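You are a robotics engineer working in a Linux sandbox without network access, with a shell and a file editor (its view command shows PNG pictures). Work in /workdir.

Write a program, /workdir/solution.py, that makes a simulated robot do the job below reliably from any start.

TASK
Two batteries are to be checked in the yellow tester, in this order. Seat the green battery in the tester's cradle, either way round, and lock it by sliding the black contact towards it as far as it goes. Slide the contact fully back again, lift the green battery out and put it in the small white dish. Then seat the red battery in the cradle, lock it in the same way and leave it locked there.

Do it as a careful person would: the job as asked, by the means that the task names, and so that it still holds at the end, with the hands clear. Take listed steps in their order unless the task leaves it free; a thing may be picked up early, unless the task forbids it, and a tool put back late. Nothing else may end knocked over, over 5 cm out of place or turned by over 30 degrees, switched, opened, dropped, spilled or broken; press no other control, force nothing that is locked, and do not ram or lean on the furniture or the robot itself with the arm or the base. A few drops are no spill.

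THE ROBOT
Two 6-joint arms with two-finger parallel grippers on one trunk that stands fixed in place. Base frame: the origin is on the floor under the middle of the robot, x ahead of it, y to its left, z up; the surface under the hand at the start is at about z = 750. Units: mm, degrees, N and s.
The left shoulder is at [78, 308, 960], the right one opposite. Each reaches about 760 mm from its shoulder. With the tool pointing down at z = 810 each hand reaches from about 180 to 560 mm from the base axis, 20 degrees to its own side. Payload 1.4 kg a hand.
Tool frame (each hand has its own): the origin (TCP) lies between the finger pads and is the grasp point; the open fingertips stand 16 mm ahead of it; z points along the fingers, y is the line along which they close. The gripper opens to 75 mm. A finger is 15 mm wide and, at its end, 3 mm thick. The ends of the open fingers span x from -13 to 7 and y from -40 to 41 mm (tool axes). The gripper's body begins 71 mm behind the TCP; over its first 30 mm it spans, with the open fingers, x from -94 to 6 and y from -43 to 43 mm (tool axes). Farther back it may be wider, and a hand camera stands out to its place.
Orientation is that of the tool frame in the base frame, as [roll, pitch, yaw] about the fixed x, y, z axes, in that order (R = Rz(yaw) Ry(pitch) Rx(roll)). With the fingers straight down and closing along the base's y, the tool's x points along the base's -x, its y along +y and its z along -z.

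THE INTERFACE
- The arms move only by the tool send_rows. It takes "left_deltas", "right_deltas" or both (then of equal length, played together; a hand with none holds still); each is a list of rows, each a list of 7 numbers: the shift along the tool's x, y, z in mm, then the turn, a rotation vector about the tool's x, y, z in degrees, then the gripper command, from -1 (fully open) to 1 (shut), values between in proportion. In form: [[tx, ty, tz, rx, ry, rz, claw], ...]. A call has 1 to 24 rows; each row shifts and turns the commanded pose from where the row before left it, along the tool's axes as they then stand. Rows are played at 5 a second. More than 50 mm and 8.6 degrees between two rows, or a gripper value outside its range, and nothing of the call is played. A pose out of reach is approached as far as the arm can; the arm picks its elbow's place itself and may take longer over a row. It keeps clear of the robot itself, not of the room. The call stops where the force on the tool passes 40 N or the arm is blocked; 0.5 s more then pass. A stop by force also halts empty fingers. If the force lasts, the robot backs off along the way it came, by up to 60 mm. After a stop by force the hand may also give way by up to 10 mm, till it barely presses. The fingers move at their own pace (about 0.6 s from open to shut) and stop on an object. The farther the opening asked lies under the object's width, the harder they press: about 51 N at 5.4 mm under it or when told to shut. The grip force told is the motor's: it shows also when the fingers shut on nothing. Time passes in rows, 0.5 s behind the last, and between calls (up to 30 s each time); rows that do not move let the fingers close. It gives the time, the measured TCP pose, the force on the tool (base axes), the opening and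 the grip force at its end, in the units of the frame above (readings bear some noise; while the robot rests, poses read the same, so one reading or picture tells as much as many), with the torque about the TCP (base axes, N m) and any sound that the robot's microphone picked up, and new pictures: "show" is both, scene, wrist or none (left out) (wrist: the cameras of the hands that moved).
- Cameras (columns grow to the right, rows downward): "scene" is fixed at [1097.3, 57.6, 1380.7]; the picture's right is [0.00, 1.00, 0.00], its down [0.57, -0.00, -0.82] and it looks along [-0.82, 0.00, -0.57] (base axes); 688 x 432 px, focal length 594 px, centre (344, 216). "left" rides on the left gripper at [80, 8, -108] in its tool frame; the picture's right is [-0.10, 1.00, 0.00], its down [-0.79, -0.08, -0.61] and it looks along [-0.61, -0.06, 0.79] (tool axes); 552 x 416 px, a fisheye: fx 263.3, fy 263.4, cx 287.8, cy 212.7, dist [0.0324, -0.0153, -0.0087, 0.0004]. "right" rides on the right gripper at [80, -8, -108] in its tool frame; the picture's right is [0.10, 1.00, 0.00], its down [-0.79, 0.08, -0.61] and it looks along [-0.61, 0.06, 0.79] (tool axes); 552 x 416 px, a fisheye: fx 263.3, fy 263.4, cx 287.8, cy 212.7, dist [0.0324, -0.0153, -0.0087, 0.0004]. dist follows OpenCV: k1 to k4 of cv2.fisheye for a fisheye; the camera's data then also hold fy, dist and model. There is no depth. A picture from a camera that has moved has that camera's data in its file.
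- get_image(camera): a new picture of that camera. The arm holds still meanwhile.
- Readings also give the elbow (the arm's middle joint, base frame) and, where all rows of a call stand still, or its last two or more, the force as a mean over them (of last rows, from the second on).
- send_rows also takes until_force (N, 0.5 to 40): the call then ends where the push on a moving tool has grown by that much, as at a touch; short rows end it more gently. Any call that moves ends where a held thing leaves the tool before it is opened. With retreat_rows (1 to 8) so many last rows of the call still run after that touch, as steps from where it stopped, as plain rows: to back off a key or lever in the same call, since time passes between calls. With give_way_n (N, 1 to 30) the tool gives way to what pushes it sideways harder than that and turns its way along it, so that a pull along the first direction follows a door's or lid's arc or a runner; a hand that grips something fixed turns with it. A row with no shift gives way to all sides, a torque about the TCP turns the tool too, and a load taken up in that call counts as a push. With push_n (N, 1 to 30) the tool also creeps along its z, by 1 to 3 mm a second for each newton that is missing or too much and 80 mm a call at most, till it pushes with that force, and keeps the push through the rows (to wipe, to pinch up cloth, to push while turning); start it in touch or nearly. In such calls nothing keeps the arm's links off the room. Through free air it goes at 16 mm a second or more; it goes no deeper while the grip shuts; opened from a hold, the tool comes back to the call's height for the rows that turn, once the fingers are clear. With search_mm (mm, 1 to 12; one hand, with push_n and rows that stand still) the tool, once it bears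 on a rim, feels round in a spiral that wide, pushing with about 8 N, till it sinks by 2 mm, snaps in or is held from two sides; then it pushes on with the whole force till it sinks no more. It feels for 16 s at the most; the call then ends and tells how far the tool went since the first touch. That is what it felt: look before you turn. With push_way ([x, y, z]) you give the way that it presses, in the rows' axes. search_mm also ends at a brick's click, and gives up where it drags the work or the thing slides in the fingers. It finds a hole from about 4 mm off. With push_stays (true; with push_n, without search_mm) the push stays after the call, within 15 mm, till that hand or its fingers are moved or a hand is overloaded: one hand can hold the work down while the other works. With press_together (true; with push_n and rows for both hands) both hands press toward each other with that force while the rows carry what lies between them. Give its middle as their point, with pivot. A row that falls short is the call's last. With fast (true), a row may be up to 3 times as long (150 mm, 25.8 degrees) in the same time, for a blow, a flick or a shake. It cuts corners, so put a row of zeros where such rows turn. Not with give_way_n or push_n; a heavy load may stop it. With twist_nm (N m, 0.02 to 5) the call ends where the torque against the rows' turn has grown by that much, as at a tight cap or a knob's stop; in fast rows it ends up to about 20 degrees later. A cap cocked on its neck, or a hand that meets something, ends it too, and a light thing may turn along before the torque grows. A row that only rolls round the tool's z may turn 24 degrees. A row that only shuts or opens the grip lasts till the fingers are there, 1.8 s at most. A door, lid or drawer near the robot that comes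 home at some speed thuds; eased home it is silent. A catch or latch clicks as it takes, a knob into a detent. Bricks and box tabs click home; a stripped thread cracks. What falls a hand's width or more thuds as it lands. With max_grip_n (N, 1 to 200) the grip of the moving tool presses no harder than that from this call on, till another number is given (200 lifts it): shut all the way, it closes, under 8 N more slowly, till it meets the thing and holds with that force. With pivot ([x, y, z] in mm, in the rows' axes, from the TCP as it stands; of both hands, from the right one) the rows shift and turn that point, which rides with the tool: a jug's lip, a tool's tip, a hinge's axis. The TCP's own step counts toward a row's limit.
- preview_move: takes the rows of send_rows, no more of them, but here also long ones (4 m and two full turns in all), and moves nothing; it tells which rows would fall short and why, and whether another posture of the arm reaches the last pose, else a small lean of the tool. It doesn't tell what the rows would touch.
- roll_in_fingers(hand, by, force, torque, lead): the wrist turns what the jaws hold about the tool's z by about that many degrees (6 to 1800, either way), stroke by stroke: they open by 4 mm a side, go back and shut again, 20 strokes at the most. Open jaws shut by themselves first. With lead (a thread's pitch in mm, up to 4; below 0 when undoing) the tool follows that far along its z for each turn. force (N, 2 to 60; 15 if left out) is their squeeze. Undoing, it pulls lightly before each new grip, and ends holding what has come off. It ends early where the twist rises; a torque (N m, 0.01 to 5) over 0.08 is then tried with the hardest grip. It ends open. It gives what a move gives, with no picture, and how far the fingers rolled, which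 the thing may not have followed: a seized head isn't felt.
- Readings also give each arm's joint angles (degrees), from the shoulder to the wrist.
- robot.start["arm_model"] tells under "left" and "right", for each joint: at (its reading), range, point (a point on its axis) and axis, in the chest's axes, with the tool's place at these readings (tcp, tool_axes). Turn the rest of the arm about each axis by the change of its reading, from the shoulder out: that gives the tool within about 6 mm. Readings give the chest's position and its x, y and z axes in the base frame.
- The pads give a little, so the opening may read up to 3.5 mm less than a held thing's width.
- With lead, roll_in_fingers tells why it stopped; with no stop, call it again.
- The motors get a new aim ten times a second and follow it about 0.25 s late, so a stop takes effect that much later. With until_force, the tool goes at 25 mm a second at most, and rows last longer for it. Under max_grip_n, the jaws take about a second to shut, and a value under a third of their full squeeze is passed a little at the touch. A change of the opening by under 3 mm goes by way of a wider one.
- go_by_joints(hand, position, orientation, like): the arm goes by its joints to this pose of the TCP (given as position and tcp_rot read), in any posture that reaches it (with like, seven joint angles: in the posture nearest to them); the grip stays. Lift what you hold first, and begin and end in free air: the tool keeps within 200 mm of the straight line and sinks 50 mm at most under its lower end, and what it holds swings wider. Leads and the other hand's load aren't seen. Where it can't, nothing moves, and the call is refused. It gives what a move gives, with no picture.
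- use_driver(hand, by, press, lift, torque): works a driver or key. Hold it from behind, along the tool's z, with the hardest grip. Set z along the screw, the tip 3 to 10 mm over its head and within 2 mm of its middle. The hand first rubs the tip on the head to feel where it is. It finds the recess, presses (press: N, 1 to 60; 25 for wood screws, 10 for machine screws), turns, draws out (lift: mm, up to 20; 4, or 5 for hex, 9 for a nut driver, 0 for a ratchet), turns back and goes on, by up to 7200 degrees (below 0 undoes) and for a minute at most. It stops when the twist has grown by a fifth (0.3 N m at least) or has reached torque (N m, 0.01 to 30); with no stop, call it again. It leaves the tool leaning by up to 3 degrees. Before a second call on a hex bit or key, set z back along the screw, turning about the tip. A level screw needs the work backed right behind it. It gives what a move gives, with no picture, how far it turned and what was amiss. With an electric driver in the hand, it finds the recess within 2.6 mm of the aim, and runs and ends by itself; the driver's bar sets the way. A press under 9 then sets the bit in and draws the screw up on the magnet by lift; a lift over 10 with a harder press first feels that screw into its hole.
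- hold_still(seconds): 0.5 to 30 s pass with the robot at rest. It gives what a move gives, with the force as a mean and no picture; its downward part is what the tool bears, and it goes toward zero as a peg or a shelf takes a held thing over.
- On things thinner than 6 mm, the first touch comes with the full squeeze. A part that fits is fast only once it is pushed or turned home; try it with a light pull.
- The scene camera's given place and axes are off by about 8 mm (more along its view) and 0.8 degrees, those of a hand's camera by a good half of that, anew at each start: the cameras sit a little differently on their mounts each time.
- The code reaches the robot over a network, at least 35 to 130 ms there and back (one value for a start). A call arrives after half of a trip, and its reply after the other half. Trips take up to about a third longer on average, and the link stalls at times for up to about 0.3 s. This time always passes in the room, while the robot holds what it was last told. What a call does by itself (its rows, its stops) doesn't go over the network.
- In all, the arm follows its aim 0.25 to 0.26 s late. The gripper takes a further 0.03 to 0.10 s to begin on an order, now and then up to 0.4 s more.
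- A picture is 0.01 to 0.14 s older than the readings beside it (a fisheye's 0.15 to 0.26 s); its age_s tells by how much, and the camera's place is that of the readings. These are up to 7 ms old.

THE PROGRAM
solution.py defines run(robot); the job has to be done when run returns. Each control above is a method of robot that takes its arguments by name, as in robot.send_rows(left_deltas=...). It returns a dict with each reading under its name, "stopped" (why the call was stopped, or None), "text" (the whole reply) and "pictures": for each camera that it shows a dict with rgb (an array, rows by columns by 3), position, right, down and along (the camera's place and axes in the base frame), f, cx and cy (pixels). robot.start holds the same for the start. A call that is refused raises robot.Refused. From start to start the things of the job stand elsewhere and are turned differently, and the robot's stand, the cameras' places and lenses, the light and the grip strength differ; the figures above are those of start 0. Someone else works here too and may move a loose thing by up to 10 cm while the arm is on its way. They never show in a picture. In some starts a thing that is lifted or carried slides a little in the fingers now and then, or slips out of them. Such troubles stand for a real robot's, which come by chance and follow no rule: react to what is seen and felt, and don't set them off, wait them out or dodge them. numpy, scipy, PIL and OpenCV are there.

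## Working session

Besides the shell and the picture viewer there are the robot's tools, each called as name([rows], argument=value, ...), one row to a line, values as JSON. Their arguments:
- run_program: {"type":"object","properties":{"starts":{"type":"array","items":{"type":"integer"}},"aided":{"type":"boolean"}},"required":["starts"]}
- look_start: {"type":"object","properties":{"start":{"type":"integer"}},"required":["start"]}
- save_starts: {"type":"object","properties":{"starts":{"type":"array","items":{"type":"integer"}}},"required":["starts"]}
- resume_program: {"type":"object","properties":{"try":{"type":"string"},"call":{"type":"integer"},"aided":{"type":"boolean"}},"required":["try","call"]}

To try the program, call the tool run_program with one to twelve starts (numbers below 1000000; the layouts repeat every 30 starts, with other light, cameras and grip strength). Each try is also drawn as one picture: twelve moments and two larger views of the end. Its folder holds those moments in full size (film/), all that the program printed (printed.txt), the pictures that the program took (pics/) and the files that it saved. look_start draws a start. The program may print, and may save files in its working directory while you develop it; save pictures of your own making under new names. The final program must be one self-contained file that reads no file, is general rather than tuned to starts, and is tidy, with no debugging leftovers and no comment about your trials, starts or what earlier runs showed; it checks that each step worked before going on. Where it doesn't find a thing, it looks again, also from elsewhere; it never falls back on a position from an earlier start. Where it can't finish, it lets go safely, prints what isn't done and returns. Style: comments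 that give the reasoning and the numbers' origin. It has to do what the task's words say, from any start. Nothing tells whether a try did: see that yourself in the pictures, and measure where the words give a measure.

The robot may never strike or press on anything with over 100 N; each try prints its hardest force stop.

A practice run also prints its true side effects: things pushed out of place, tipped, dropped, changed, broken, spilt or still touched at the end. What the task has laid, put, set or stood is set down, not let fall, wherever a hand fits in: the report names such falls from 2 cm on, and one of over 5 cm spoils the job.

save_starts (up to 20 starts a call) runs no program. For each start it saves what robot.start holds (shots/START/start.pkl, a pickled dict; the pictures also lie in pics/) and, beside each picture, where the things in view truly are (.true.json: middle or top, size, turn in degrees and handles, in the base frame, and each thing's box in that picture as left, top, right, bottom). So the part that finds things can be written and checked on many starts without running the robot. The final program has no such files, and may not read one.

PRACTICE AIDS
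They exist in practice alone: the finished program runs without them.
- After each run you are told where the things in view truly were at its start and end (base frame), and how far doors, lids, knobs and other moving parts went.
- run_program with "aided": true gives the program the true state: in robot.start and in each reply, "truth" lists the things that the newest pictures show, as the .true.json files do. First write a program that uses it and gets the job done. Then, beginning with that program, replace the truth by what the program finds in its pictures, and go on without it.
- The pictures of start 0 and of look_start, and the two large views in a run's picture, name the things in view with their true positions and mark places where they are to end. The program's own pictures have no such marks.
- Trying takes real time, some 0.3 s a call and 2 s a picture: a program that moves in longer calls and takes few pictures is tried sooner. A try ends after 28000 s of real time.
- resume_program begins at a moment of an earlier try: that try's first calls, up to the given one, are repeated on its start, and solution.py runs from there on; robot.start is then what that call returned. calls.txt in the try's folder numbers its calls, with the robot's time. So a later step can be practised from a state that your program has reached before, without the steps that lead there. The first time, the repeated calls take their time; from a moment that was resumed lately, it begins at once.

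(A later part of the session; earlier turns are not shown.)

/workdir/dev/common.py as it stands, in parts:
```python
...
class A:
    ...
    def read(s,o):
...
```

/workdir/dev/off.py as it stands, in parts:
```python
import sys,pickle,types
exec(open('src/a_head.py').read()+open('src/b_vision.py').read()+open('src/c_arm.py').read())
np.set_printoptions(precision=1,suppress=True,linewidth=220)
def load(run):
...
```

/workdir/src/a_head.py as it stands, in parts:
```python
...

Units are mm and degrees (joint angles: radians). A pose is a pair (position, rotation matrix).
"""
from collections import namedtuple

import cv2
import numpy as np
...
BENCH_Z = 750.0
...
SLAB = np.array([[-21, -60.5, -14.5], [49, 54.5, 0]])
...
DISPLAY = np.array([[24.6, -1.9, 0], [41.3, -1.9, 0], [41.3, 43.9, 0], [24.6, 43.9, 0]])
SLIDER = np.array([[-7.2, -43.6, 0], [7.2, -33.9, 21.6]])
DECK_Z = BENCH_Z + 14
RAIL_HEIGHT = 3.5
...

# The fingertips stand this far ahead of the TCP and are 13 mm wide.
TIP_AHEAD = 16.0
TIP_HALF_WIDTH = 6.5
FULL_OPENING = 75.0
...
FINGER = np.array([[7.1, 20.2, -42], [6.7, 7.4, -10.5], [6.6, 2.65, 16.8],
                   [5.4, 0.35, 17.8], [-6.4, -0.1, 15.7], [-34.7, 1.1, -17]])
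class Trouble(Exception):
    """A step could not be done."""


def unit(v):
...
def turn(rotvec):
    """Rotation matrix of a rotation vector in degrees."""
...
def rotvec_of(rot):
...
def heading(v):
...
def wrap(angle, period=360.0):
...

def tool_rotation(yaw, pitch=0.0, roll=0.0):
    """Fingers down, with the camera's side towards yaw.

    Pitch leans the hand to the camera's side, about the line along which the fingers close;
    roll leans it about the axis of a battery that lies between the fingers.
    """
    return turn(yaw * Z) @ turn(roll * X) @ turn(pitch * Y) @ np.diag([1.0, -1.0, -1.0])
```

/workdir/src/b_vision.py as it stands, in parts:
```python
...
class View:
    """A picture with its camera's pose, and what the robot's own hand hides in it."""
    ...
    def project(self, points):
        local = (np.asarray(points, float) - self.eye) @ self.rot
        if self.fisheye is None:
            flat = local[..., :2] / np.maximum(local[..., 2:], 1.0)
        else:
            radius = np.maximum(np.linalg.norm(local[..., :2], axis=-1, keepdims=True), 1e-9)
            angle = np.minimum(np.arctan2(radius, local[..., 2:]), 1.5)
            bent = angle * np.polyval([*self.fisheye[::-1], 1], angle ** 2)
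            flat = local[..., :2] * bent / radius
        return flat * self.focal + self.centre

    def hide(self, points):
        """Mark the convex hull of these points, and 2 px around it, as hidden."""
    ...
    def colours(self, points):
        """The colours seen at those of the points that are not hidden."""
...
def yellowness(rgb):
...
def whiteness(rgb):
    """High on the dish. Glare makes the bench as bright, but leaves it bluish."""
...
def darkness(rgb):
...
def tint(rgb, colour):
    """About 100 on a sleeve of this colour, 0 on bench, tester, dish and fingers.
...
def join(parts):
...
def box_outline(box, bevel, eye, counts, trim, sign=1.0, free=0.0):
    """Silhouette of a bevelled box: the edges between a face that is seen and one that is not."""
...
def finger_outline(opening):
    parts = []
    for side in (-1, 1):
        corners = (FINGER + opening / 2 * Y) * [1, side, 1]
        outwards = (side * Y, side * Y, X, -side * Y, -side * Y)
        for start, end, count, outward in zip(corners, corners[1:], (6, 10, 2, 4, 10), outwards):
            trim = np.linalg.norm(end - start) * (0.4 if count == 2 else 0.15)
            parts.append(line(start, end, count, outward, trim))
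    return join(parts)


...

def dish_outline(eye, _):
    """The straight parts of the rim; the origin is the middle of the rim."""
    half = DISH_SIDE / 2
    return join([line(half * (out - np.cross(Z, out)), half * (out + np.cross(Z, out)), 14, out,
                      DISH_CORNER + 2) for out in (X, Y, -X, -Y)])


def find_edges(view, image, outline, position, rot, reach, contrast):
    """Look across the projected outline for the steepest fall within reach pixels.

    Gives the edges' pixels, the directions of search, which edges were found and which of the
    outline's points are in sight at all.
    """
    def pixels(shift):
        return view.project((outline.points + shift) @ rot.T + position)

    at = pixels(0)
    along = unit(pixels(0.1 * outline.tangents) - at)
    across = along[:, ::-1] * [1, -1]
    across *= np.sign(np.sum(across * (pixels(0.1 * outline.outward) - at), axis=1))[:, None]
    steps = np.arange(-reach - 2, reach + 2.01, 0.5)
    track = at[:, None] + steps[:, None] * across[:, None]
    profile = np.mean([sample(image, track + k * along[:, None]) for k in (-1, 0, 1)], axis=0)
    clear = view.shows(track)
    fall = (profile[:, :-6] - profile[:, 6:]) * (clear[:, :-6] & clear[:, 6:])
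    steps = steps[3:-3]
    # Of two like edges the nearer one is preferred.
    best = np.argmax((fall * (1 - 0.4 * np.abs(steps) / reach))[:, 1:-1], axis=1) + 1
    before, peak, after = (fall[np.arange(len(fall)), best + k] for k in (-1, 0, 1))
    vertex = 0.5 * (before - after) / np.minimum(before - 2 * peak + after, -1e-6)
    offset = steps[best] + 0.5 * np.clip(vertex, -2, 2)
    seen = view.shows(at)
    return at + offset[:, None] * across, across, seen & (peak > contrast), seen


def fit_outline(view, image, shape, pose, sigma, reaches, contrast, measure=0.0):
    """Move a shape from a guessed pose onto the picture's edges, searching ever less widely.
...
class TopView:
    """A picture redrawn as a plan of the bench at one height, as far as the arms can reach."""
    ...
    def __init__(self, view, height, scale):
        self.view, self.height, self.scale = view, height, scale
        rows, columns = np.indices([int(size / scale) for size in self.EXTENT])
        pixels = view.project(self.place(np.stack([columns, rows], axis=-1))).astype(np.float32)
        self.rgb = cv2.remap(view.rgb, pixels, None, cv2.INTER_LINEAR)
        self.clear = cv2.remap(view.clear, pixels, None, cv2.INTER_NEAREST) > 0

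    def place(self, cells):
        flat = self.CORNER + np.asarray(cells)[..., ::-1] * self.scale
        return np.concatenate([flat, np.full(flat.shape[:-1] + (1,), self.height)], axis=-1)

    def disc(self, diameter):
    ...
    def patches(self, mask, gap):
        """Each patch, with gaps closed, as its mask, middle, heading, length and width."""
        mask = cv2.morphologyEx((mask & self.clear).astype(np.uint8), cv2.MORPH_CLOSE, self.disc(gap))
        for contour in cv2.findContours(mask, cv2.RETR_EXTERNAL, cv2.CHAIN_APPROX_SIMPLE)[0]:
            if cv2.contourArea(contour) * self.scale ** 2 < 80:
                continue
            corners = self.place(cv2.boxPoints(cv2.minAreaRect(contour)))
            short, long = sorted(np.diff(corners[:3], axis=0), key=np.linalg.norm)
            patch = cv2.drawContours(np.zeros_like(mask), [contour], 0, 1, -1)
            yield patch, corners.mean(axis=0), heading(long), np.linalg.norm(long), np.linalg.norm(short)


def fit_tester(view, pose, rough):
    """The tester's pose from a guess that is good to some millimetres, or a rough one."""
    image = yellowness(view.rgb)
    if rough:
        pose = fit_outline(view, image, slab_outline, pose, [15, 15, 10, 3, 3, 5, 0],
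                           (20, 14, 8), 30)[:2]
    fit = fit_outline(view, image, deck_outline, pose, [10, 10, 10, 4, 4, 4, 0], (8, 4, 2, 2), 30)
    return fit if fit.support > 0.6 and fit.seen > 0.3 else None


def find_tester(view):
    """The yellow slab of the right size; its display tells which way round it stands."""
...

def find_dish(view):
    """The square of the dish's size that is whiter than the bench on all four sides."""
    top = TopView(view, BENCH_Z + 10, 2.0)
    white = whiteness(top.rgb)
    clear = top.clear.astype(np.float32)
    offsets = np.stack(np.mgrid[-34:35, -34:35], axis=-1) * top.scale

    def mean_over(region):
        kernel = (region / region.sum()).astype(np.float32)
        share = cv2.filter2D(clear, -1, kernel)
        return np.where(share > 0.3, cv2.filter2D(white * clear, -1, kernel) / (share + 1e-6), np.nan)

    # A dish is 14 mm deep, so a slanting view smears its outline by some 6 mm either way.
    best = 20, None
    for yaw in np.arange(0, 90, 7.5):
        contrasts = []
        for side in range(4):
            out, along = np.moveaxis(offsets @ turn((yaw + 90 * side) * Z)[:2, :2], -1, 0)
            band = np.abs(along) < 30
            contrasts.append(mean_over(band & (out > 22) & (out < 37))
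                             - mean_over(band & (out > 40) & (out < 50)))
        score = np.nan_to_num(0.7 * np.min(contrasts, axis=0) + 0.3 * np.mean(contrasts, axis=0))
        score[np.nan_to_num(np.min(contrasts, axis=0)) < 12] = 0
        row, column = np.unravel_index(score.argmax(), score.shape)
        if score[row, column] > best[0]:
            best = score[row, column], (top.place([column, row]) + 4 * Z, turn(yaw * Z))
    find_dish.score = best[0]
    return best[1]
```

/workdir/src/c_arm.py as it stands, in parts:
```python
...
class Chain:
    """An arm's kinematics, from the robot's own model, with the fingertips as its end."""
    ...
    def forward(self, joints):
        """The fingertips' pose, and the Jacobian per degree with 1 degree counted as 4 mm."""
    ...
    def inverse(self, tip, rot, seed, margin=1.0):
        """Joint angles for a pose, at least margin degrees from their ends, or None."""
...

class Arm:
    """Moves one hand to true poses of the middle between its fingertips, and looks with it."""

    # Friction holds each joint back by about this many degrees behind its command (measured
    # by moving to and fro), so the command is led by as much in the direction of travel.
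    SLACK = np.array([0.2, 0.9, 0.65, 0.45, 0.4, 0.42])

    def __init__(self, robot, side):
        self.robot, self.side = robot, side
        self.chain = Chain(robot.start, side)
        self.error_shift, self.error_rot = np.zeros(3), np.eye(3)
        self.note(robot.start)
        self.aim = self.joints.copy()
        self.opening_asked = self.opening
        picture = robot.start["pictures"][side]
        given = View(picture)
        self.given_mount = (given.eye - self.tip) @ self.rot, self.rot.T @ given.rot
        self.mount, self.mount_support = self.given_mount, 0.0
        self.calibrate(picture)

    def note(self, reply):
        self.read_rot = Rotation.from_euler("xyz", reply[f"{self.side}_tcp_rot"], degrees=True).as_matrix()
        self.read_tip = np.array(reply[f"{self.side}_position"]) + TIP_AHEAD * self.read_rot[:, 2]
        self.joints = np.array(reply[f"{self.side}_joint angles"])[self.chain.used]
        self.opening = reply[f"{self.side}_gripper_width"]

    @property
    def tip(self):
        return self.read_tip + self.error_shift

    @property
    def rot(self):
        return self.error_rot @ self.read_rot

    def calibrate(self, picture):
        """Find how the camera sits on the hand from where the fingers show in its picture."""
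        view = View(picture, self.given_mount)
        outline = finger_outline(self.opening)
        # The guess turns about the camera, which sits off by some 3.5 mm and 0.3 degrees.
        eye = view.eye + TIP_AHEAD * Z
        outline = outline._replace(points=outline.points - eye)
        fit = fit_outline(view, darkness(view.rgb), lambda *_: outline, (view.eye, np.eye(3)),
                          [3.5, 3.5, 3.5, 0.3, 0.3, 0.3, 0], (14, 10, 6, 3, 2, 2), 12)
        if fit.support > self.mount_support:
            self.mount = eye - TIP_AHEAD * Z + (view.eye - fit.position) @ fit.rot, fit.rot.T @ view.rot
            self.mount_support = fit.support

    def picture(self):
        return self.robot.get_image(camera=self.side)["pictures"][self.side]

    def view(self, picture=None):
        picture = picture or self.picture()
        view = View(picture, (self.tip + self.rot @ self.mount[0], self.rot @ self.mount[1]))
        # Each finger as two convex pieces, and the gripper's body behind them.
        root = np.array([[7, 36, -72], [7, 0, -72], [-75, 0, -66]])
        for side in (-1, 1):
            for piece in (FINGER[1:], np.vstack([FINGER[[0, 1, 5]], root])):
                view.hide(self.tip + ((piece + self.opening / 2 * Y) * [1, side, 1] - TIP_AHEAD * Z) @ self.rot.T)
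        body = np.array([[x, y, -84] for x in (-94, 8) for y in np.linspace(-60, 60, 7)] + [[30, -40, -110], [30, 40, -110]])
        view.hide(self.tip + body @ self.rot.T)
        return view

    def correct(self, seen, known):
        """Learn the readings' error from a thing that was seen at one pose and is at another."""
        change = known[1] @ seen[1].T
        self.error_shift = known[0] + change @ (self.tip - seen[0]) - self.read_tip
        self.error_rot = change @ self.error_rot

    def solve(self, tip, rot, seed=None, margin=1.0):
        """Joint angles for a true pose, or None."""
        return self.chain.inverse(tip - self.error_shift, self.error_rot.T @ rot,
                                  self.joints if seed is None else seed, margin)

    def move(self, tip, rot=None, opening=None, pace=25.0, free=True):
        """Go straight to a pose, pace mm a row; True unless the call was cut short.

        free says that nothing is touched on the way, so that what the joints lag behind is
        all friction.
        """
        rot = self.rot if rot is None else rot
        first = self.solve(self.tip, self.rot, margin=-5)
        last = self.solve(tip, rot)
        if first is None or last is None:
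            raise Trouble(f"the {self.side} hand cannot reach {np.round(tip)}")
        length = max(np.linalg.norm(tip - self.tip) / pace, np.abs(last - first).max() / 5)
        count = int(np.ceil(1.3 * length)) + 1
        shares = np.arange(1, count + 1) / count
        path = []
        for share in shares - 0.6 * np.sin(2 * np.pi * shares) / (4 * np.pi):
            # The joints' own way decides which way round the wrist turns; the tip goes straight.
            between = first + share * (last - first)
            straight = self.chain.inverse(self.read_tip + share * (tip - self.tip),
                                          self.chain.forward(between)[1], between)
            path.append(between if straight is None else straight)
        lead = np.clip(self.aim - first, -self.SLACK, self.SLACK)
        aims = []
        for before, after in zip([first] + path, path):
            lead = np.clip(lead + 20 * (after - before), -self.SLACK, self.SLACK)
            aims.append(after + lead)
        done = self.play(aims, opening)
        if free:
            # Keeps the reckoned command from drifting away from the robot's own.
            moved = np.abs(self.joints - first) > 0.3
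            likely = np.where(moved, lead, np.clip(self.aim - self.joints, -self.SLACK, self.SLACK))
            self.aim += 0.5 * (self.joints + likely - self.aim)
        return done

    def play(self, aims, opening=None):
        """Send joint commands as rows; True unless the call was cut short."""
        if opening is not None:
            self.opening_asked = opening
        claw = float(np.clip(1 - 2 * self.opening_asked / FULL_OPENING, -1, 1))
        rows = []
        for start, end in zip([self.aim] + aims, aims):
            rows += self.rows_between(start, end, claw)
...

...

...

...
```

View /tmp/m.png

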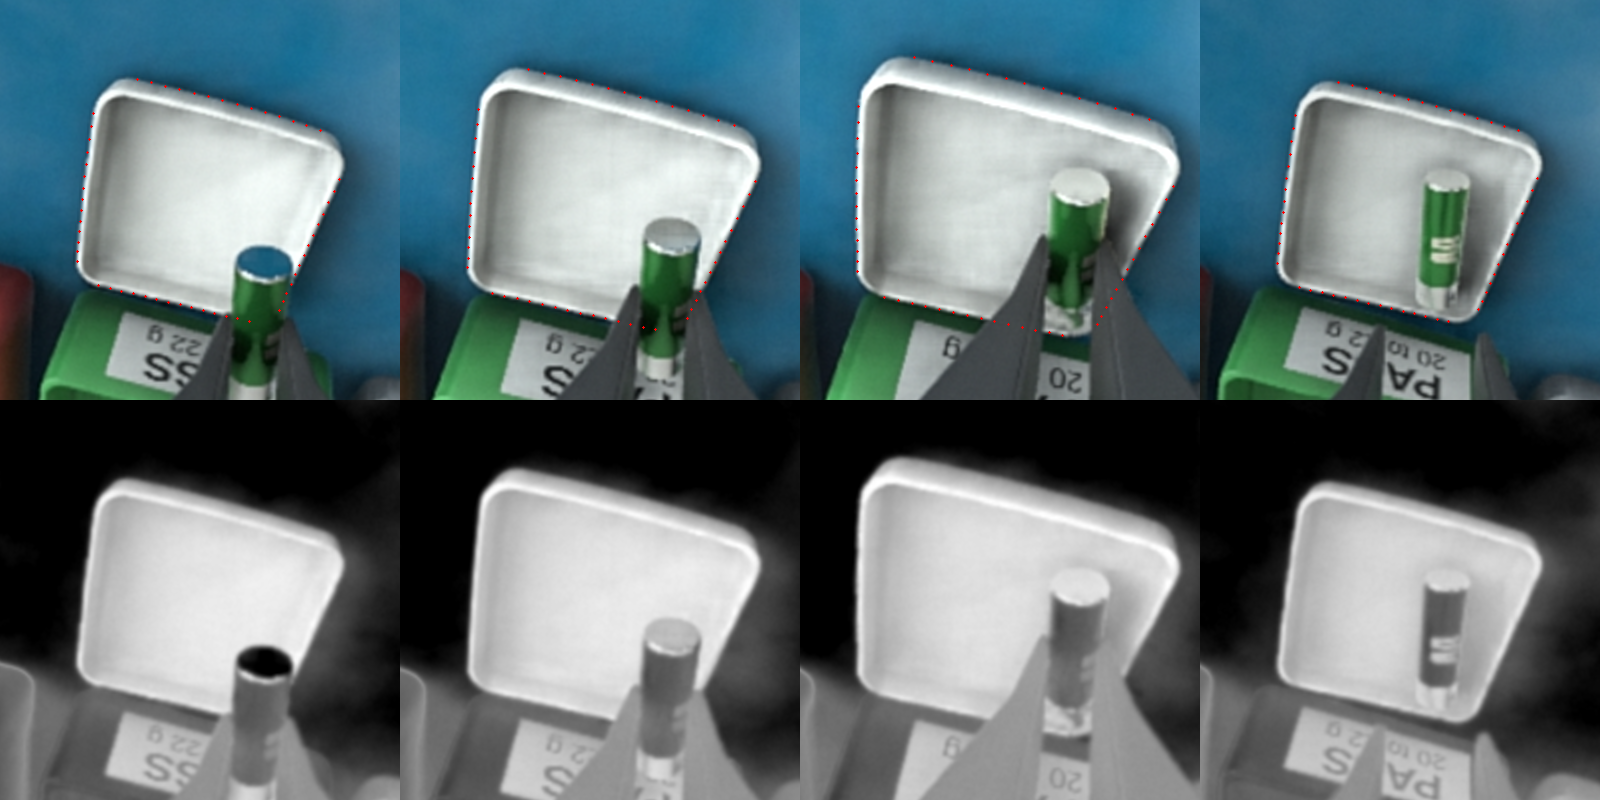

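```bash
cd /workdir; cat > dev/s4.py <<'E'
exec(open('dev/off.py').read())
import time
log,arms,at=load('005_start0')
for side,a in arms.items():
    d=[]
    for n,k,o in log:
        if side+'_position' in o:
            a.note(o);t,r,_=a.chain.forward(a.joints);d.append([*(t-a.read_tip),*rotvec_of(r@a.read_rot.T)])
    print(side,np.mean(d,0).round(2).tolist(),np.std(d,0).round(2).tolist())
def level(a,f):
    tilt=turn(np.degrees(np.cross(f.rot[:,2],Z)));p=a.tip+tilt@(f.position-a.tip)
    a.error_rot=tilt@a.error_rot;a.error_shift=a.error_shift+(DECK_Z-p[2])*Z
    return np.array([p[0],p[1],DECK_Z]),turn(heading((tilt@f.rot)[:,0])*Z)
for ks in ([4,25,30,33,35,37,41,43,45],[49,51,53,55,57,59,61,63,65,67,69,71,73,75,80,83,85,87,89,91,93,97,100,102,104,111,113]):
  T=None
  for k in ks:
    a,pic=at(k);v=a.view(pic);t0=time.time();im=yellowness(v.rgb)
    if T is None: f=find_tester(v)
    else:
        P=fit_outline(v,im,slab_outline,T,[10,10,3,.1,.1,4,0],(16,10),30)[:2]
        f=fit_outline(v,im,deck_outline,P,[5,5,3,.15,.15,3,0],(6,3,2),30)
    T=level(a,f);v=a.view(pic)
    s=max([fit_outline(v,darkness(v.rgb),slider_outline,T,[.5,.2,.3,0,0,0,6],(8,4,2),30,m) for m in (1,8,15)],key=lambda s:s.support)
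    print(k,round(f.support,2),round(f.seen,2),T[0],round(heading(T[1][:,0]),1),a.error_shift[2].round(1),rotvec_of(a.error_rot),'tip',(a.tip-T[0])@T[1],'sl',round(s.measure,1),round(s.support,2),round(s.seen,2),round(time.time()-t0,1))
E
python dev/s4.py
```

```text
left [0.06, -0.35, 0.07, -0.01, -0.01, -0.01] [0.23, 0.19, 0.21, 0.03, 0.05, 0.05]
right [-0.06, -0.31, 0.17, -0.01, -0.0, -0.01] [0.25, 0.23, 0.26, 0.04, 0.05, 0.04]
4 0.95 1.0 [418.8 -57.7 764. ] -0.3 -4.6 [3.3 0.5 0. ] tip [  1.5  40.9 104.5] sl 1.0 0.97 1.0 1.1
25 0.93 0.88 [418.2 -59.5 764. ] -0.3 -3.8 [ 3.4  0.5 -0. ] tip [ 1.4  1.  40.9] sl 3.5 0.38 0.47 0.3
30 0.92 0.86 [417.7 -59.3 764. ] -0.2 -3.9 [ 3.4  0.6 -0. ] tip [-0.7 -0.1 26.6] sl 18.6 0.23 0.38 0.2
33 0.93 0.83 [419.1 -57.8 764. ] -0.0 -3.9 [ 3.5  0.6 -0. ] tip [-0.8 -0.9 12.7] sl 0.5 0.45 0.65 0.2
35 0.94 0.81 [419.6 -57.6 764. ] 0.1 -3.7 [ 3.5  0.7 -0. ] tip [-0.1 -1.3  6.1] sl 0.4 0.5 0.47 0.2
37 0.9 0.81 [419.7 -56.9 764. ] 0.0 -2.9 [ 3.5  0.7 -0. ] tip [-0.  -1.3  6.1] sl 0.6 0.5 0.47 0.2
41 0.92 0.81 [419.2 -58.  764. ] -0.0 -4.2 [ 3.5  0.8 -0. ] tip [-0.  -1.3  6.2] sl 9.5 0.5 0.41 0.2
43 0.9 0.82 [419.  -58.1 764. ] -0.1 -4.4 [ 3.6  0.8 -0. ] tip [ 0.8 -1.8  6.4] sl 0.8 0.74 1.0 0.2
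45 0.94 0.9 [420.1 -57.3 764. ] 0.1 -6.2 [ 3.6  0.8 -0. ] tip [ 0.5 -1.9 43.3] sl 0.6 0.71 1.0 0.2
49 0.97 1.0 [424.3 -49.2 764. ] 1.3 -1.2 [ 2.3 -1.6  0. ] tip [ -3.7 -27.  108.6] sl 0.2 0.79 1.0 0.5
51 0.89 0.63 [423.9 -51.2 764. ] 1.1 -0.1 [ 2.2 -1.5 -0. ] tip [  0.2 -38.8  35.5] sl 0.3 0.91 1.0 0.4
53 0.86 0.45 [423.6 -50.7 764. ] 1.1 0.4 [ 2.1 -1.4 -0. ] tip [ -0.9 -42.2  11.6] sl 0.3 0.94 1.0 0.2
55 0.89 0.51 [423.3 -50.8 764. ] 0.9 0.1 [ 2.1 -1.3 -0. ] tip [ -0.1 -42.4  10.3] sl 0.5 0.93 0.44 0.2
57 0.78 0.56 [422.6 -51.8 764. ] 0.7 -2.5 [ 2.  -1.3 -0. ] tip [  1.3 -40.4  11.1] sl 4.1 0.6 0.44 0.3
59 0.8 0.58 [423.  -47.5 764. ] 0.4 -2.2 [ 1.9 -1.3 -0. ] tip [  1.  -38.2  11.1] sl 6.2 0.67 0.44 0.3
61 0.79 0.64 [424.1 -45.3 764. ] -0.1 -1.9 [ 1.8 -1.3 -0. ] tip [  0.7 -30.7  11.1] sl 13.5 0.87 0.44 0.2
63 0.88 0.65 [424.1 -41.8 764. ] -0.4 -1.7 [ 1.6 -1.2  0. ] tip [  0.5 -27.   11.1] sl 17.0 1.0 0.44 0.2
65 0.93 0.63 [425.  -36.7 764. ] -1.2 -0.9 [ 1.4 -1.2  0. ] tip [  0.3 -26.7  10.8] sl 16.8 1.0 0.44 0.2
67 0.93 0.63 [424.4 -28.1 764. ] -1.7 -0.6 [ 1.5 -1.3  0. ] tip [  0.2 -26.5  10.8] sl 16.8 0.87 0.44 0.1
69 0.52 0.73 [425.2 -28.2 764. ] -2.3 -1.6 [ 1.5 -1.3  0. ] tip [ -0.  -10.   10.5] sl 1.0 0.0 1.0 0.1
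71 0.52 0.73 [425.8 -28.2 764. ] -2.5 -1.9 [ 1.5 -1.2  0. ] tip [ -0.  -10.4  10.5] sl 1.0 0.0 1.0 0.1
73 0.86 0.54 [426.5 -12.6 764. ] -2.6 -0.8 [ 1.6 -1.1 -0. ] tip [ -0.1 -26.2  11.4] sl 16.2 0.88 1.0 0.2
75 0.92 0.71 [427. -13. 764.] -2.6 -1.1 [ 1.7 -1.  -0. ] tip [  1.5 -24.8  44.3] sl 16.2 0.85 1.0 0.2
80 0.88 0.54 [426.1 -12.2 764. ] -2.5 -0.1 [ 1.8 -0.9 -0. ] tip [  0.1 -26.8  13.8] sl 16.2 0.79 1.0 0.2
83 0.93 0.66 [427.9 -14.8 764. ] -2.7 -1.2 [ 1.6 -0.8 -0. ] tip [ -0.3 -26.8  13.4] sl 16.2 0.94 0.5 0.2
85 0.92 0.62 [427.8 -15.6 764. ] -2.9 -1.3 [ 1.4 -0.6 -0. ] tip [ -0.1 -31.4  13.5] sl 11.8 1.0 0.5 0.2
87 0.88 0.53 [427.2 -15.  764. ] -2.8 -0.7 [ 1.4 -0.5 -0. ] tip [ -0.1 -42.5  13.5] sl 0.7 0.82 0.5 0.4
89 0.91 0.52 [427.5 -15.7 764. ] -2.9 -1.1 [ 1.3 -0.4 -0. ] tip [ -0.3 -42.4  13.3] sl 0.5 0.88 0.5 0.3
91 0.91 0.54 [427.  -17.8 764. ] -3.0 -1.0 [ 1.  -0.3 -0. ] tip [  0.  -42.7  13.3] sl 0.6 0.65 0.5 0.2
93 0.86 0.54 [426.2 -26.6 764. ] -3.3 -0.7 [ 0.9 -0.2 -0. ] tip [  0.3 -43.   13.5] sl 0.5 0.62 0.47 0.2
97 0.92 0.8 [424.9 -25.3 764. ] -2.9 1.1 [ 1.1 -0.2 -0. ] tip [  0.9 -42.6  42.5] sl 1.0 1.0 1.0 0.2
100 0.93 0.9 [425.2 -23.1 764. ] -2.7 0.2 [ 1.5 -0.3 -0. ] tip [ 1.2 -0.5 27.2] sl 0.5 0.97 1.0 0.2
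102 0.95 0.8 [425.6 -23.2 764. ] -2.5 -0.7 [ 1.7 -0.4 -0. ] tip [-1.8  5.   9.9] sl 0.2 0.91 1.0 0.2
104 0.93 0.78 [425.7 -23.5 764. ] -2.5 -0.4 [ 1.9 -0.4 -0. ] tip [1.2 7.9 6.3] sl 0.2 0.91 1.0 0.2
111 0.96 0.84 [426.4 -24.4 764. ] -2.7 -0.3 [ 2.  -0.5 -0. ] tip [1.  8.  6.6] sl 0.2 0.97 1.0 0.2
113 0.97 0.91 [427.3 -25.4 764. ] -2.8 -1.1 [ 2.  -0.5 -0. ] tip [-0.7  4.9 33.3] sl 0.2 1.0 1.0 0.2
```

```bash
cd /workdir; cp -r src dev/src_old; python - <<'E'
import re
h=open('src/a_head.py').read()
h=h.replace('''Units are mm and degrees (joint angles: radians). A pose''','''Units are mm and degrees. A pose''')
h=h.replace('from collections import namedtuple\n','from collections import namedtuple\nfrom itertools import product\n')
a=h.index('DECK_Z = ');b=h.index('# The fingertips stand')
h=h[:a]+'''SLIDER_TRAVEL = 16.0
DECK_Z = BENCH_Z + 14
RAIL_HEIGHT = 4.5

# AA cell: x runs from its middle towards the silver cap; the coloured sleeve covers the rest.
CELL_RADIUS = 7.25
CELL_LENGTH = 50.5
SLEEVE = np.array([-24.6, 12.7])

# Dish: the origin is the middle of its underside. Walls and floor are about this thick.
DISH = np.array([[-37.5, -37.5, 0], [37.5, 37.5, 14]])
DISH_WALL = 2.5

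'''+h[b:]
h=h.replace('''    """A step could not be done."""
''','''    """Something did not go as planned."""
''')
h=h.replace('''def tool_rotation(''','''def upright(yaw):
    return turn(yaw * Z)


def place(pose, points):
    """Points of a thing's own frame in the frame in which the thing has this pose."""
    return pose[0] + np.asarray(points, float) @ pose[1].T


def local(pose, points):
    """The reverse of place."""
    return (points - pose[0]) @ pose[1]


def corners(box):
    return np.array(list(product(*box.T)))


def tool_rotation(''').replace('return turn(yaw * Z) @ turn(roll','return upright(yaw) @ turn(roll')
open('src/a_head.py','w').write(h)

v=open('src/b_vision.py').read()
v=v.replace('''        local = (np.asarray(points, float) - self.eye) @ self.rot
        if self.fisheye is None:
            flat = local[..., :2] / np.maximum(local[..., 2:], 1.0)
        else:
            radius = np.maximum(np.linalg.norm(local[..., :2], axis=-1, keepdims=True), 1e-9)
            angle = np.minimum(np.arctan2(radius, local[..., 2:]), 1.5)
            bent = angle * np.polyval([*self.fisheye[::-1], 1], angle ** 2)
            flat = local[..., :2] * bent / radius
''','''        rays = (points - self.eye) @ self.rot
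        if self.fisheye is None:
            flat = rays[..., :2] / np.maximum(rays[..., 2:], 1.0)
        else:
            radius = np.maximum(np.linalg.norm(rays[..., :2], axis=-1, keepdims=True), 1e-9)
            angle = np.minimum(np.arctan2(radius, rays[..., 2:]), 1.5)
            bent = angle * np.polyval([*self.fisheye[::-1], 1], angle ** 2)
            flat = rays[..., :2] * bent / radius
''')
a=v.index('def dish_outline');b=v.index('def find_edges')
v=v[:a]+'''def dish_outline(eye, _):
    return box_outline(DISH, 2, eye, (14, 14), 7)


'''+v[b:]
v=v.replace('''        corners = (FINGER + opening / 2 * Y) * [1, side, 1]
''','''        bends = (FINGER + opening / 2 * Y) * [1, side, 1]
''').replace('zip(corners, corners[1:], (6, 10','zip(bends, bends[1:], (6, 10')
v=v.replace('''            corners = self.place(cv2.boxPoints(cv2.minAreaRect(contour)))
            short, long = sorted(np.diff(corners[:3], axis=0), key=np.linalg.norm)''','''            frame = self.point(cv2.boxPoints(cv2.minAreaRect(contour)))
            short, long = sorted(np.diff(frame[:3], axis=0), key=np.linalg.norm)''').replace('yield patch, corners.mean','yield patch, frame.mean').replace('self.place(np.stack','self.point(np.stack').replace('def place(self, cells)','def point(self, cells)')
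a=v.index('def fit_tester')
v=v[:a]+'''def fit_tester(view, pose, tilt=0.15):
    """The tester's pose, from a guess that is good to 15 mm and to tilt degrees of lean.

    From close by a lean looks much like a shift, so it is left free only in a first look.
    """
    image = yellowness(view.rgb)
    height = 3 + 3 * tilt
    pose = fit_outline(view, image, slab_outline, pose, [12, 12, height, tilt, tilt, 4, 0],
                       (20, 14, 8), 30)[:2]
    fit = fit_outline(view, image, deck_outline, pose, [6, 6, height, tilt, tilt, 3, 0],
                      (8, 4, 2, 2), 30)
    return fit if fit.support > 0.65 and fit.seen > 0.3 else None


def find_tester(view):
    """The yellow slab of the right size; its display tells which way round it stands."""
    top = TopView(view, DECK_Z - 3, 1.5)
    yellow = yellowness(top.rgb) > 0.25 * top.rgb.max(axis=-1) + 10
    fits = []
    for _, middle, yaw, length, width in top.patches(yellow, 6):
        if 80 < length < 160 and 45 < width < 110:
            for rot in (upright(yaw - 90), upright(yaw + 90)):
                origin = middle + 3 * Z - rot @ (SLAB.mean(axis=0) * [1, 1, 0])
                fit = fit_tester(view, (origin, rot), tilt=3.0)
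                if fit:
                    display = view.colours(place(fit, (DISPLAY + DISPLAY.mean(axis=0)) / 2))
                    if len(display) and np.median(yellowness(display) / display.max(axis=1)) < 0.3:
                        fits.append(fit)
    return max(fits, key=lambda fit: fit.support, default=None)


def slider_travel(view, tester):
    """How far the contact stands from its back stop, or None if it does not show clearly."""
    image = darkness(view.rgb)
    fits = [fit_outline(view, image, slider_outline, tester, [0.5, 0.2, 0.3, 0, 0, 0, 6],
                        (8, 4, 2), 30, guess) for guess in (1, 8, 15)]
    fit = max(fits, key=lambda fit: fit.support)
    return fit.measure if fit.support > 0.55 and fit.seen > 0.2 else None


def battery_patches(view, colour, height):
    """Sleeve-sized patches of this colour that lie free, best first, as poses of their middles.

    Knobs and caps of the same colours sit on dark things, and the bins are far larger.
    """
    top = TopView(view, height, 1.5)
    r, _, b = np.moveaxis(top.rgb, -1, 0)
    ground = (b > 1.25 * r + 8) | (top.rgb.min(axis=-1) > 100) | (yellowness(top.rgb) > 0.3 * r + 10)
    found = []
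    for patch, middle, yaw, length, width in top.patches(tint(top.rgb, colour) > 22, 16):
        ring = (cv2.dilate(patch, top.disc(44)) > cv2.dilate(patch, top.disc(14))) & top.clear
        if 22 < length < 65 and 4 < width < 30 and length > 1.3 * width and ring.any():
            score = ground[ring].mean() - abs(length - 42) / 100
            if score > 0.55:
                found.append((score, (middle, upright(yaw))))
    return [pose for _, pose in sorted(found, key=lambda item: -item[0])]


def fit_battery(view, colour, pose, sigma):
    """A battery's pose; sigma is for shifts along, across and up, and for dip and heading."""
    fit = fit_outline(view, tint(view.rgb, colour), sleeve_outline, pose,
                      [*sigma[:3], 0, *sigma[3:], 0.5], (12, 8, 4, 2), 20, 1.0)
    return fit if fit.support > 0.55 and fit.seen > 0.25 else None


def cap_first(view, battery):
    """The battery's pose, turned about the sleeve's middle if the cap is at its other end.

    The cap is grey; beyond the bare end lie the blue bench, the yellow deck or the black contact.
    """
    middle = place(battery, SLEEVE.mean() * X)
    poses = [(middle - SLEEVE.mean() * rot[:, 0], rot) for rot in (battery[1], battery[1] @ upright(180))]

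    def silver(pose):
        up = unit(local(pose, view.eye) * [0, 1, 1])
        rgb = view.colours(place(pose, [(SLEEVE[1] + along) * X + CELL_RADIUS * turn(angle * X) @ up
                                        for along in range(2, 10) for angle in (-25, 0, 25)]))
        if not len(rgb):
            return 0.5
        bright = rgb.max(axis=1)
        return np.mean((1 - np.ptp(rgb, axis=1) / (bright + 10)) * np.clip(bright / 70, 0, 1))

    return max(poses, key=silver)


def fit_dish(view, pose):
    fit = fit_outline(view, whiteness(view.rgb), dish_outline, pose, [8, 8, 3, 0.3, 0.3, 6, 0],
                      (14, 8, 4, 2), 15)
    return fit if fit.support > 0.6 and fit.seen > 0.4 else None


'''+v[v.index('def find_dish'):]
v=v.replace('''(top.place([column, row]) + 4 * Z, turn(yaw * Z))
    find_dish.score = best[0]
''','''(top.point([column, row]) - 10 * Z, upright(yaw))
''').replace('offsets @ turn((yaw + 90 * side) * Z)[:2, :2]','offsets @ upright(yaw + 90 * side)[:2, :2]')
open('src/b_vision.py','w').write(v)

c=open('src/c_arm.py').read()
c=c[:c.index('class Arm:')]+'''class Arm:
    """Moves the middle between one hand's fingertips to true poses, and looks with that hand."""

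    # Friction holds each joint back by about this many degrees behind its command (measured
    # by moving to and fro), so the command is led by as much in the direction of travel.
    SLACK = np.array([0.15, 0.8, 0.45, 0.28, 0.3, 0.33])

    def __init__(self, robot, side):
        self.robot, self.side = robot, side
        self.chain = Chain(robot.start, side)
        # What the readings lack to the truth: a height and a lean, both learnt from the tester.
        self.error_shift, self.error_rot = np.zeros(3), np.eye(3)
        self.levelled = False
        self.note(robot.start)
        # Joint angles: goal is where the last move was to end, aim the command that led it.
        self.goal = self.aim = self.joints
        self.opening_asked = self.opening
        picture = robot.start["pictures"][side]
        given = View(picture)
        self.given_mount = local(self.pose, given.eye), self.rot.T @ given.rot
        self.mount, self.mount_support = self.given_mount, 0.0
        self.calibrate(picture)

    def note(self, reply):
        self.read_rot = Rotation.from_euler("xyz", reply[f"{self.side}_tcp_rot"], degrees=True).as_matrix()
        self.read_tip = np.array(reply[f"{self.side}_position"]) + TIP_AHEAD * self.read_rot[:, 2]
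        self.opening = reply[f"{self.side}_gripper_width"]
        # The pose is read more finely than the joints.
        coarse = np.array(reply[f"{self.side}_joint angles"])[self.chain.used]
        fine = self.chain.inverse(self.read_tip, self.read_rot, coarse, margin=-5)
        self.joints = coarse if fine is None else fine

    @property
    def tip(self):
        return self.read_tip + self.error_shift

    @property
    def rot(self):
        return self.error_rot @ self.read_rot

    @property
    def pose(self):
        return self.tip, self.rot

    @property
    def sole(self):
        """The height of the fingertips' lowest corner."""
        return self.tip[2] - 0.7 - TIP_HALF_WIDTH * abs(self.rot[2, 0])

    def calibrate(self, picture):
        """Find how the camera sits on the hand from where the fingers show in its picture."""
        view = View(picture, self.given_mount)
        outline = finger_outline(self.opening)
        # The guess turns about the camera, which sits off by some 3.5 mm and 0.3 degrees.
        outline = outline._replace(points=outline.points - TIP_AHEAD * Z - view.eye)
        fit = fit_outline(view, darkness(view.rgb), lambda *_: outline, (view.eye, np.eye(3)),
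                          [3.5, 3.5, 3.5, 0.3, 0.3, 0.3, 0], (14, 10, 6, 3, 2, 2), 12)
        if fit.support > self.mount_support:
            self.mount = view.eye + local(fit, view.eye), fit.rot.T @ view.rot
            self.mount_support = fit.support

    def picture(self):
        return self.robot.get_image(camera=self.side)["pictures"][self.side]

    def view(self, picture):
        view = View(picture, (place(self.pose, self.mount[0]), self.rot @ self.mount[1]))
        # Each finger as two convex pieces, and the gripper's body behind them (tool axes).
        root = np.array([[7, 36, -72], [7, 0, -72], [-75, 0, -66]])
        pieces = [(piece + self.opening / 2 * Y) * [1, side, 1] for side in (-1, 1)
                  for piece in (FINGER[1:], np.vstack([FINGER[[0, 1, 5]], root]))]
        pieces.append([[x, y, -68] for x in (-94, 8) for y in range(-60, 61, 20)]
                      + [[30, -40, -94], [30, 40, -94]])
        for piece in pieces:
            view.hide(place(self.pose, piece - TIP_AHEAD * Z))
        return view

    def level(self, tester):
        """Learn the readings' error from the tester, which stands flat; gives its true pose."""
        lean = turn(np.degrees(np.cross(tester.rot[:, 2], Z)))
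        origin = self.tip + lean @ (tester.position - self.tip)
        lift = (DECK_Z - origin[2]) * Z
        self.error_rot, self.error_shift = lean @ self.error_rot, self.error_shift + lift
        self.levelled = True
        return origin + lift, upright(heading(lean @ tester.rot[:, 0]))

    def solve(self, tip, rot, margin=1.0):
        """Joint angles for a true pose, or None."""
        return self.chain.inverse(tip - self.error_shift, self.error_rot.T @ rot, self.joints, margin)

    def move(self, tip, rot=None, opening=None, pace=25.0):
        """Go straight through free air to a pose, pace mm a row."""
        first, last = self.joints, self.solve(tip, self.rot if rot is None else rot)
        lead = self.glide(first, last, pace, opening)
        # In free air the joints lag by friction alone, which tells where the robot's own
        # command lies and keeps the reckoned one from drifting away from it.
        moved = np.abs(self.joints - first) > 1.0
        likely = np.where(moved, lead, np.clip(self.aim - self.joints, -self.SLACK, self.SLACK))
        self.aim = self.aim + 0.25 * (self.joints + likely - self.aim)

    def push(self, shift, pace=4.0):
        """Shift the last move's goal. What stops the hand is pressed with 0.35 N for each mm."""
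        tip, rot, _ = self.chain.forward(self.goal)
        self.glide(self.goal, self.chain.inverse(tip + shift, rot, self.goal), pace)

    def glide(self, first, last, pace, opening=None):
        """Lead the joints from first to last, the fingertips going straight; gives the lead."""
        if last is None:
            raise Trouble(f"the {self.side} hand cannot reach that far")
        start, end = self.chain.forward(first)[0], self.chain.forward(last)[0]
        count = 2 + int(1.3 * max(np.linalg.norm(end - start) / pace, np.abs(last - first).max() / 5))
        lead = np.clip(self.aim - first, -self.SLACK, self.SLACK)
        self.goal, aims = first, []
        for share in np.arange(1, count + 1) / count:
            share -= 0.05 * np.sin(2 * np.pi * share)  # a soft start and end
            # The joints' own way decides which way round the wrist turns.
            between = first + share * (last - first)
            straight = self.chain.inverse(start + share * (end - start),
                                          self.chain.forward(between)[1], between)
            before, self.goal = self.goal, between if straight is None else straight
            lead = np.clip(lead + 10 * (self.goal - before), -self.SLACK, self.SLACK)
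            aims.append(self.goal + lead)
        self.play(aims, opening)
        return lead

    def play(self, aims, opening=None):
        """Send joint commands as rows."""
        if opening is not None:
            self.opening_asked = opening
        claw = float(np.clip(1 - 2 * self.opening_asked / FULL_OPENING, -1, 1))
        rows = [[*row, claw] for start, end in zip([self.aim] + aims, aims)
                for row in self.rows_between(start, end)]
        self.aim = aims[-1]
        for k in range(0, len(rows), 24):
            reply = self.robot.send_rows(**{f"{self.side}_deltas": rows[k:k + 24]})
            self.note(reply)
            if reply["stopped"] or any("out of reach" in key for key in reply):
                self.goal = self.aim = self.joints
                raise Trouble(f"the {self.side} arm's move ended early: {reply['stopped'] or 'out of reach'}")

    def rows_between(self, start, end):
        """One row from one joint command to the next, or several if that would be too long."""
        (tip, rot, _), (new_tip, new_rot, _) = self.chain.forward(start), self.chain.forward(end)
        shift = (new_tip - tip - TIP_AHEAD * (new_rot - rot)[:, 2]) @ rot
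        twist = rotvec_of(rot.T @ new_rot)
        if np.linalg.norm(shift) < 45 and np.linalg.norm(twist) < 8:
            return [shift.tolist() + twist.tolist()]
        middle = (start + end) / 2
        return self.rows_between(start, middle) + self.rows_between(middle, end)

    def settle(self, tip, rot, opening=None, pace=8.0):
        """Move to a pose and, if friction left the hand beside it, nudge it the rest."""
        for _ in range(3):
            self.move(tip, rot, opening, pace)
            if np.linalg.norm((tip - self.tip) * [1, 1, 0.6]) < 2.0:
                return
            pace = 1.5

    def touch(self, point, rot):
        """Go down through a point until the hand is held up, then stop pressing."""
        self.glide(self.joints, self.solve(point - 8 * Z, rot), 4.0)
        for _ in range(4):
            # In free air the hand ends within 2.5 mm of its goal.
            if self.read_tip[2] - self.chain.forward(self.goal)[0][2] > 4.5:
                break
            self.push(-6 * Z)
        self.ease()

    def ease(self):
        """Take the push off whatever is touched, by commanding the joints to where they are."""
        self.play([(self.aim + self.joints) / 2, self.joints])
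        self.goal = self.aim

    def set_opening(self, opening):
        self.play([self.aim] * 3, opening)


'''
open('src/c_arm.py','w').write(c)
E
cat > src/d_job.py <<'E'
# ---------------------------------------------------------------- the job

def posture(arm, point, yaws, pitch=10.0):
    """The best orientation for working at a point, with its cost (infinite if out of reach).

    The hand should lean by about pitch, which lifts the gripper's body clear of what stands at
    the back of the bench; the camera should be on the robot's side, and the elbow well bent.
    """
    options = sorted((abs(lean - pitch) + 2 * max(-lean, 0) + 1.5 * abs(roll)
                      + 30 * max(np.cos(np.radians(yaw)), 0), yaw, lean, roll)
                     for yaw, lean, roll in product(yaws, range(-10, 41, 5), range(-20, 21, 5)))
    best = np.inf, None
    for cost, *angles in options:
        if cost >= min(best[0], 70):
            break
        rot = tool_rotation(*angles)
        low = arm.solve(point, rot, margin=5)
        high = None if low is None else arm.solve(point + 50 * Z, rot, margin=3)
        if high is not None:
            cost += max(0, 45 - min(low[2], high[2]))
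            if cost < best[0]:
                best = cost, rot
    return best


def along(axis):
    """Both yaws that put the fingers on either side of this axis."""
    return heading(axis), heading(-axis)


def pitch_of(rot):
    return -np.degrees(np.arcsin(rot[2, 0]))


class Job:
    """The steps of the job. Each raises Trouble if it fails, and can then be begun again."""

    # Fingertips and battery clear the contact, the highest thing in the work area, by 10 mm.
    TRAVEL_Z = DECK_Z + SLIDER[1, 2] + 12
    LOOK_Z = BENCH_Z + 120

    def __init__(self, robot):
        self.robot = robot
        self.arms = Arm(robot, "right"), Arm(robot, "left")
        self.active = None
        self.parked = set()
        self.held = None  # the colour of the battery in the active hand, and its pose there
        self.known = {}   # each thing's pose when it was last seen
        self.note_things(View(robot.start["pictures"]["scene"]), ("tester", "dish", "green", "red"))

    # ------------------------------------------------------------ looking

    def note_things(self, view, names):
        """Look for things anywhere in a view; those that do not show count as lost."""
        for name in names:
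            if name == "tester":
                pose = find_tester(view)
                if pose:
                    # The distance is the least sure measure, and the deck's height is known.
                    ray = pose.position - view.eye
                    pose = view.eye + ray * (DECK_Z - view.eye[2]) / ray[2], upright(heading(pose.rot[:, 0]))
            elif name == "dish":
                pose = find_dish(view)
            else:
                pose = next(iter(battery_patches(view, name, BENCH_Z + CELL_RADIUS)), None)
            self.known[name] = pose

    def where(self, name):
        """A thing's last seen pose; if it is lost, it is searched for from several places."""
        if self.known[name] is None and self.active:
            self.rise(self.LOOK_Z)
            self.note_things(self.active.view(self.active.picture()), [name])
        if self.known[name] is None:
            if self.active and not self.held:
                self.park(self.active)
            self.note_things(View(self.robot.get_image(camera="scene")["pictures"]["scene"]), [name])
        for y, x in product((-100, 100, -300, 300), (380, 480)):
            if self.known[name] is None:
                arm = self.active if self.held else self.arms[y > 0]
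                point = np.array([x, y, self.LOOK_Z])
                rot = posture(arm, point, (150, 180, 210))[1]
                if rot is not None:
                    self.travel(arm, point, rot)
                    self.note_things(arm.view(arm.picture()), [name])
        if self.known[name] is None:
            raise Trouble(f"cannot find the {name}" + " battery" * (name in ("green", "red")))
        return self.known[name]

    def lost(self, name):
        self.known[name] = None
        return Trouble(f"lost sight of the {name}" + " battery" * (name in ("green", "red")))

    def see_tester(self):
        """Measure the tester with the active hand's camera; gives the view."""
        arm = self.active
        picture = arm.picture()
        view = arm.view(picture)
        fit = arm.levelled and fit_tester(view, self.known["tester"]) or find_tester(view)
        if not fit:
            raise self.lost("tester")
        self.known["tester"] = arm.level(fit)
        return arm.view(picture)

    def see_dish(self):
        view = self.active.view(self.active.picture())
        fit = fit_dish(view, self.known["dish"])
        if not fit or fit.support < 0.8:
            rough = find_dish(view)
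            fit = rough and fit_dish(view, rough) or fit
        if not fit:
            raise self.lost("dish")
        self.known["dish"] = fit.position, upright(heading(fit.rot[:, 0]))
        return view

    def ground(self, point):
        """The height of what a battery at this point lies on."""
        for name, box, height in (("tester", SLAB, DECK_Z), ("dish", DISH, BENCH_Z + DISH_WALL)):
            if self.known[name]:
                spot = local(self.known[name], point)[:2]
                if np.all(spot > box[0, :2]) and np.all(spot < box[1, :2]):
                    return height
        return BENCH_Z

    def see_battery(self, colour, view):
        """Find a lying battery afresh in a hand's view, nearest to where it was last seen."""
        last = self.known[colour][0]
        patches = battery_patches(view, colour, DECK_Z + CELL_RADIUS)
        for middle, rot in sorted(patches, key=lambda pose: np.linalg.norm(pose[0] - last)):
            ray = middle - view.eye
            middle = view.eye + ray * (self.ground(middle) + CELL_RADIUS - view.eye[2]) / ray[2]
            fit = fit_battery(view, colour, (middle - SLEEVE.mean() * rot[:, 0], rot), [6, 4, 3, 1, 10])
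            if fit:
                self.known[colour] = cap_first(view, fit)
                return self.known[colour]
        raise self.lost(colour)

    def see_held(self, view):
        """Measure where the battery sits in the fingers, as it may slide; gives its middle."""
        arm, (colour, (position, rot)) = self.active, self.held
        fit = fit_battery(view, colour, (place(arm.pose, position), arm.rot @ rot), [6, 1, 2, 6, 2])
        if fit:
            self.held = colour, (local(arm.pose, fit.position), arm.rot.T @ fit.rot)
        return self.held[1][0]

    # ------------------------------------------------------------ moving

    def rise(self, height):
        arm = self.active
        if arm.tip[2] < self.TRAVEL_Z - 4:
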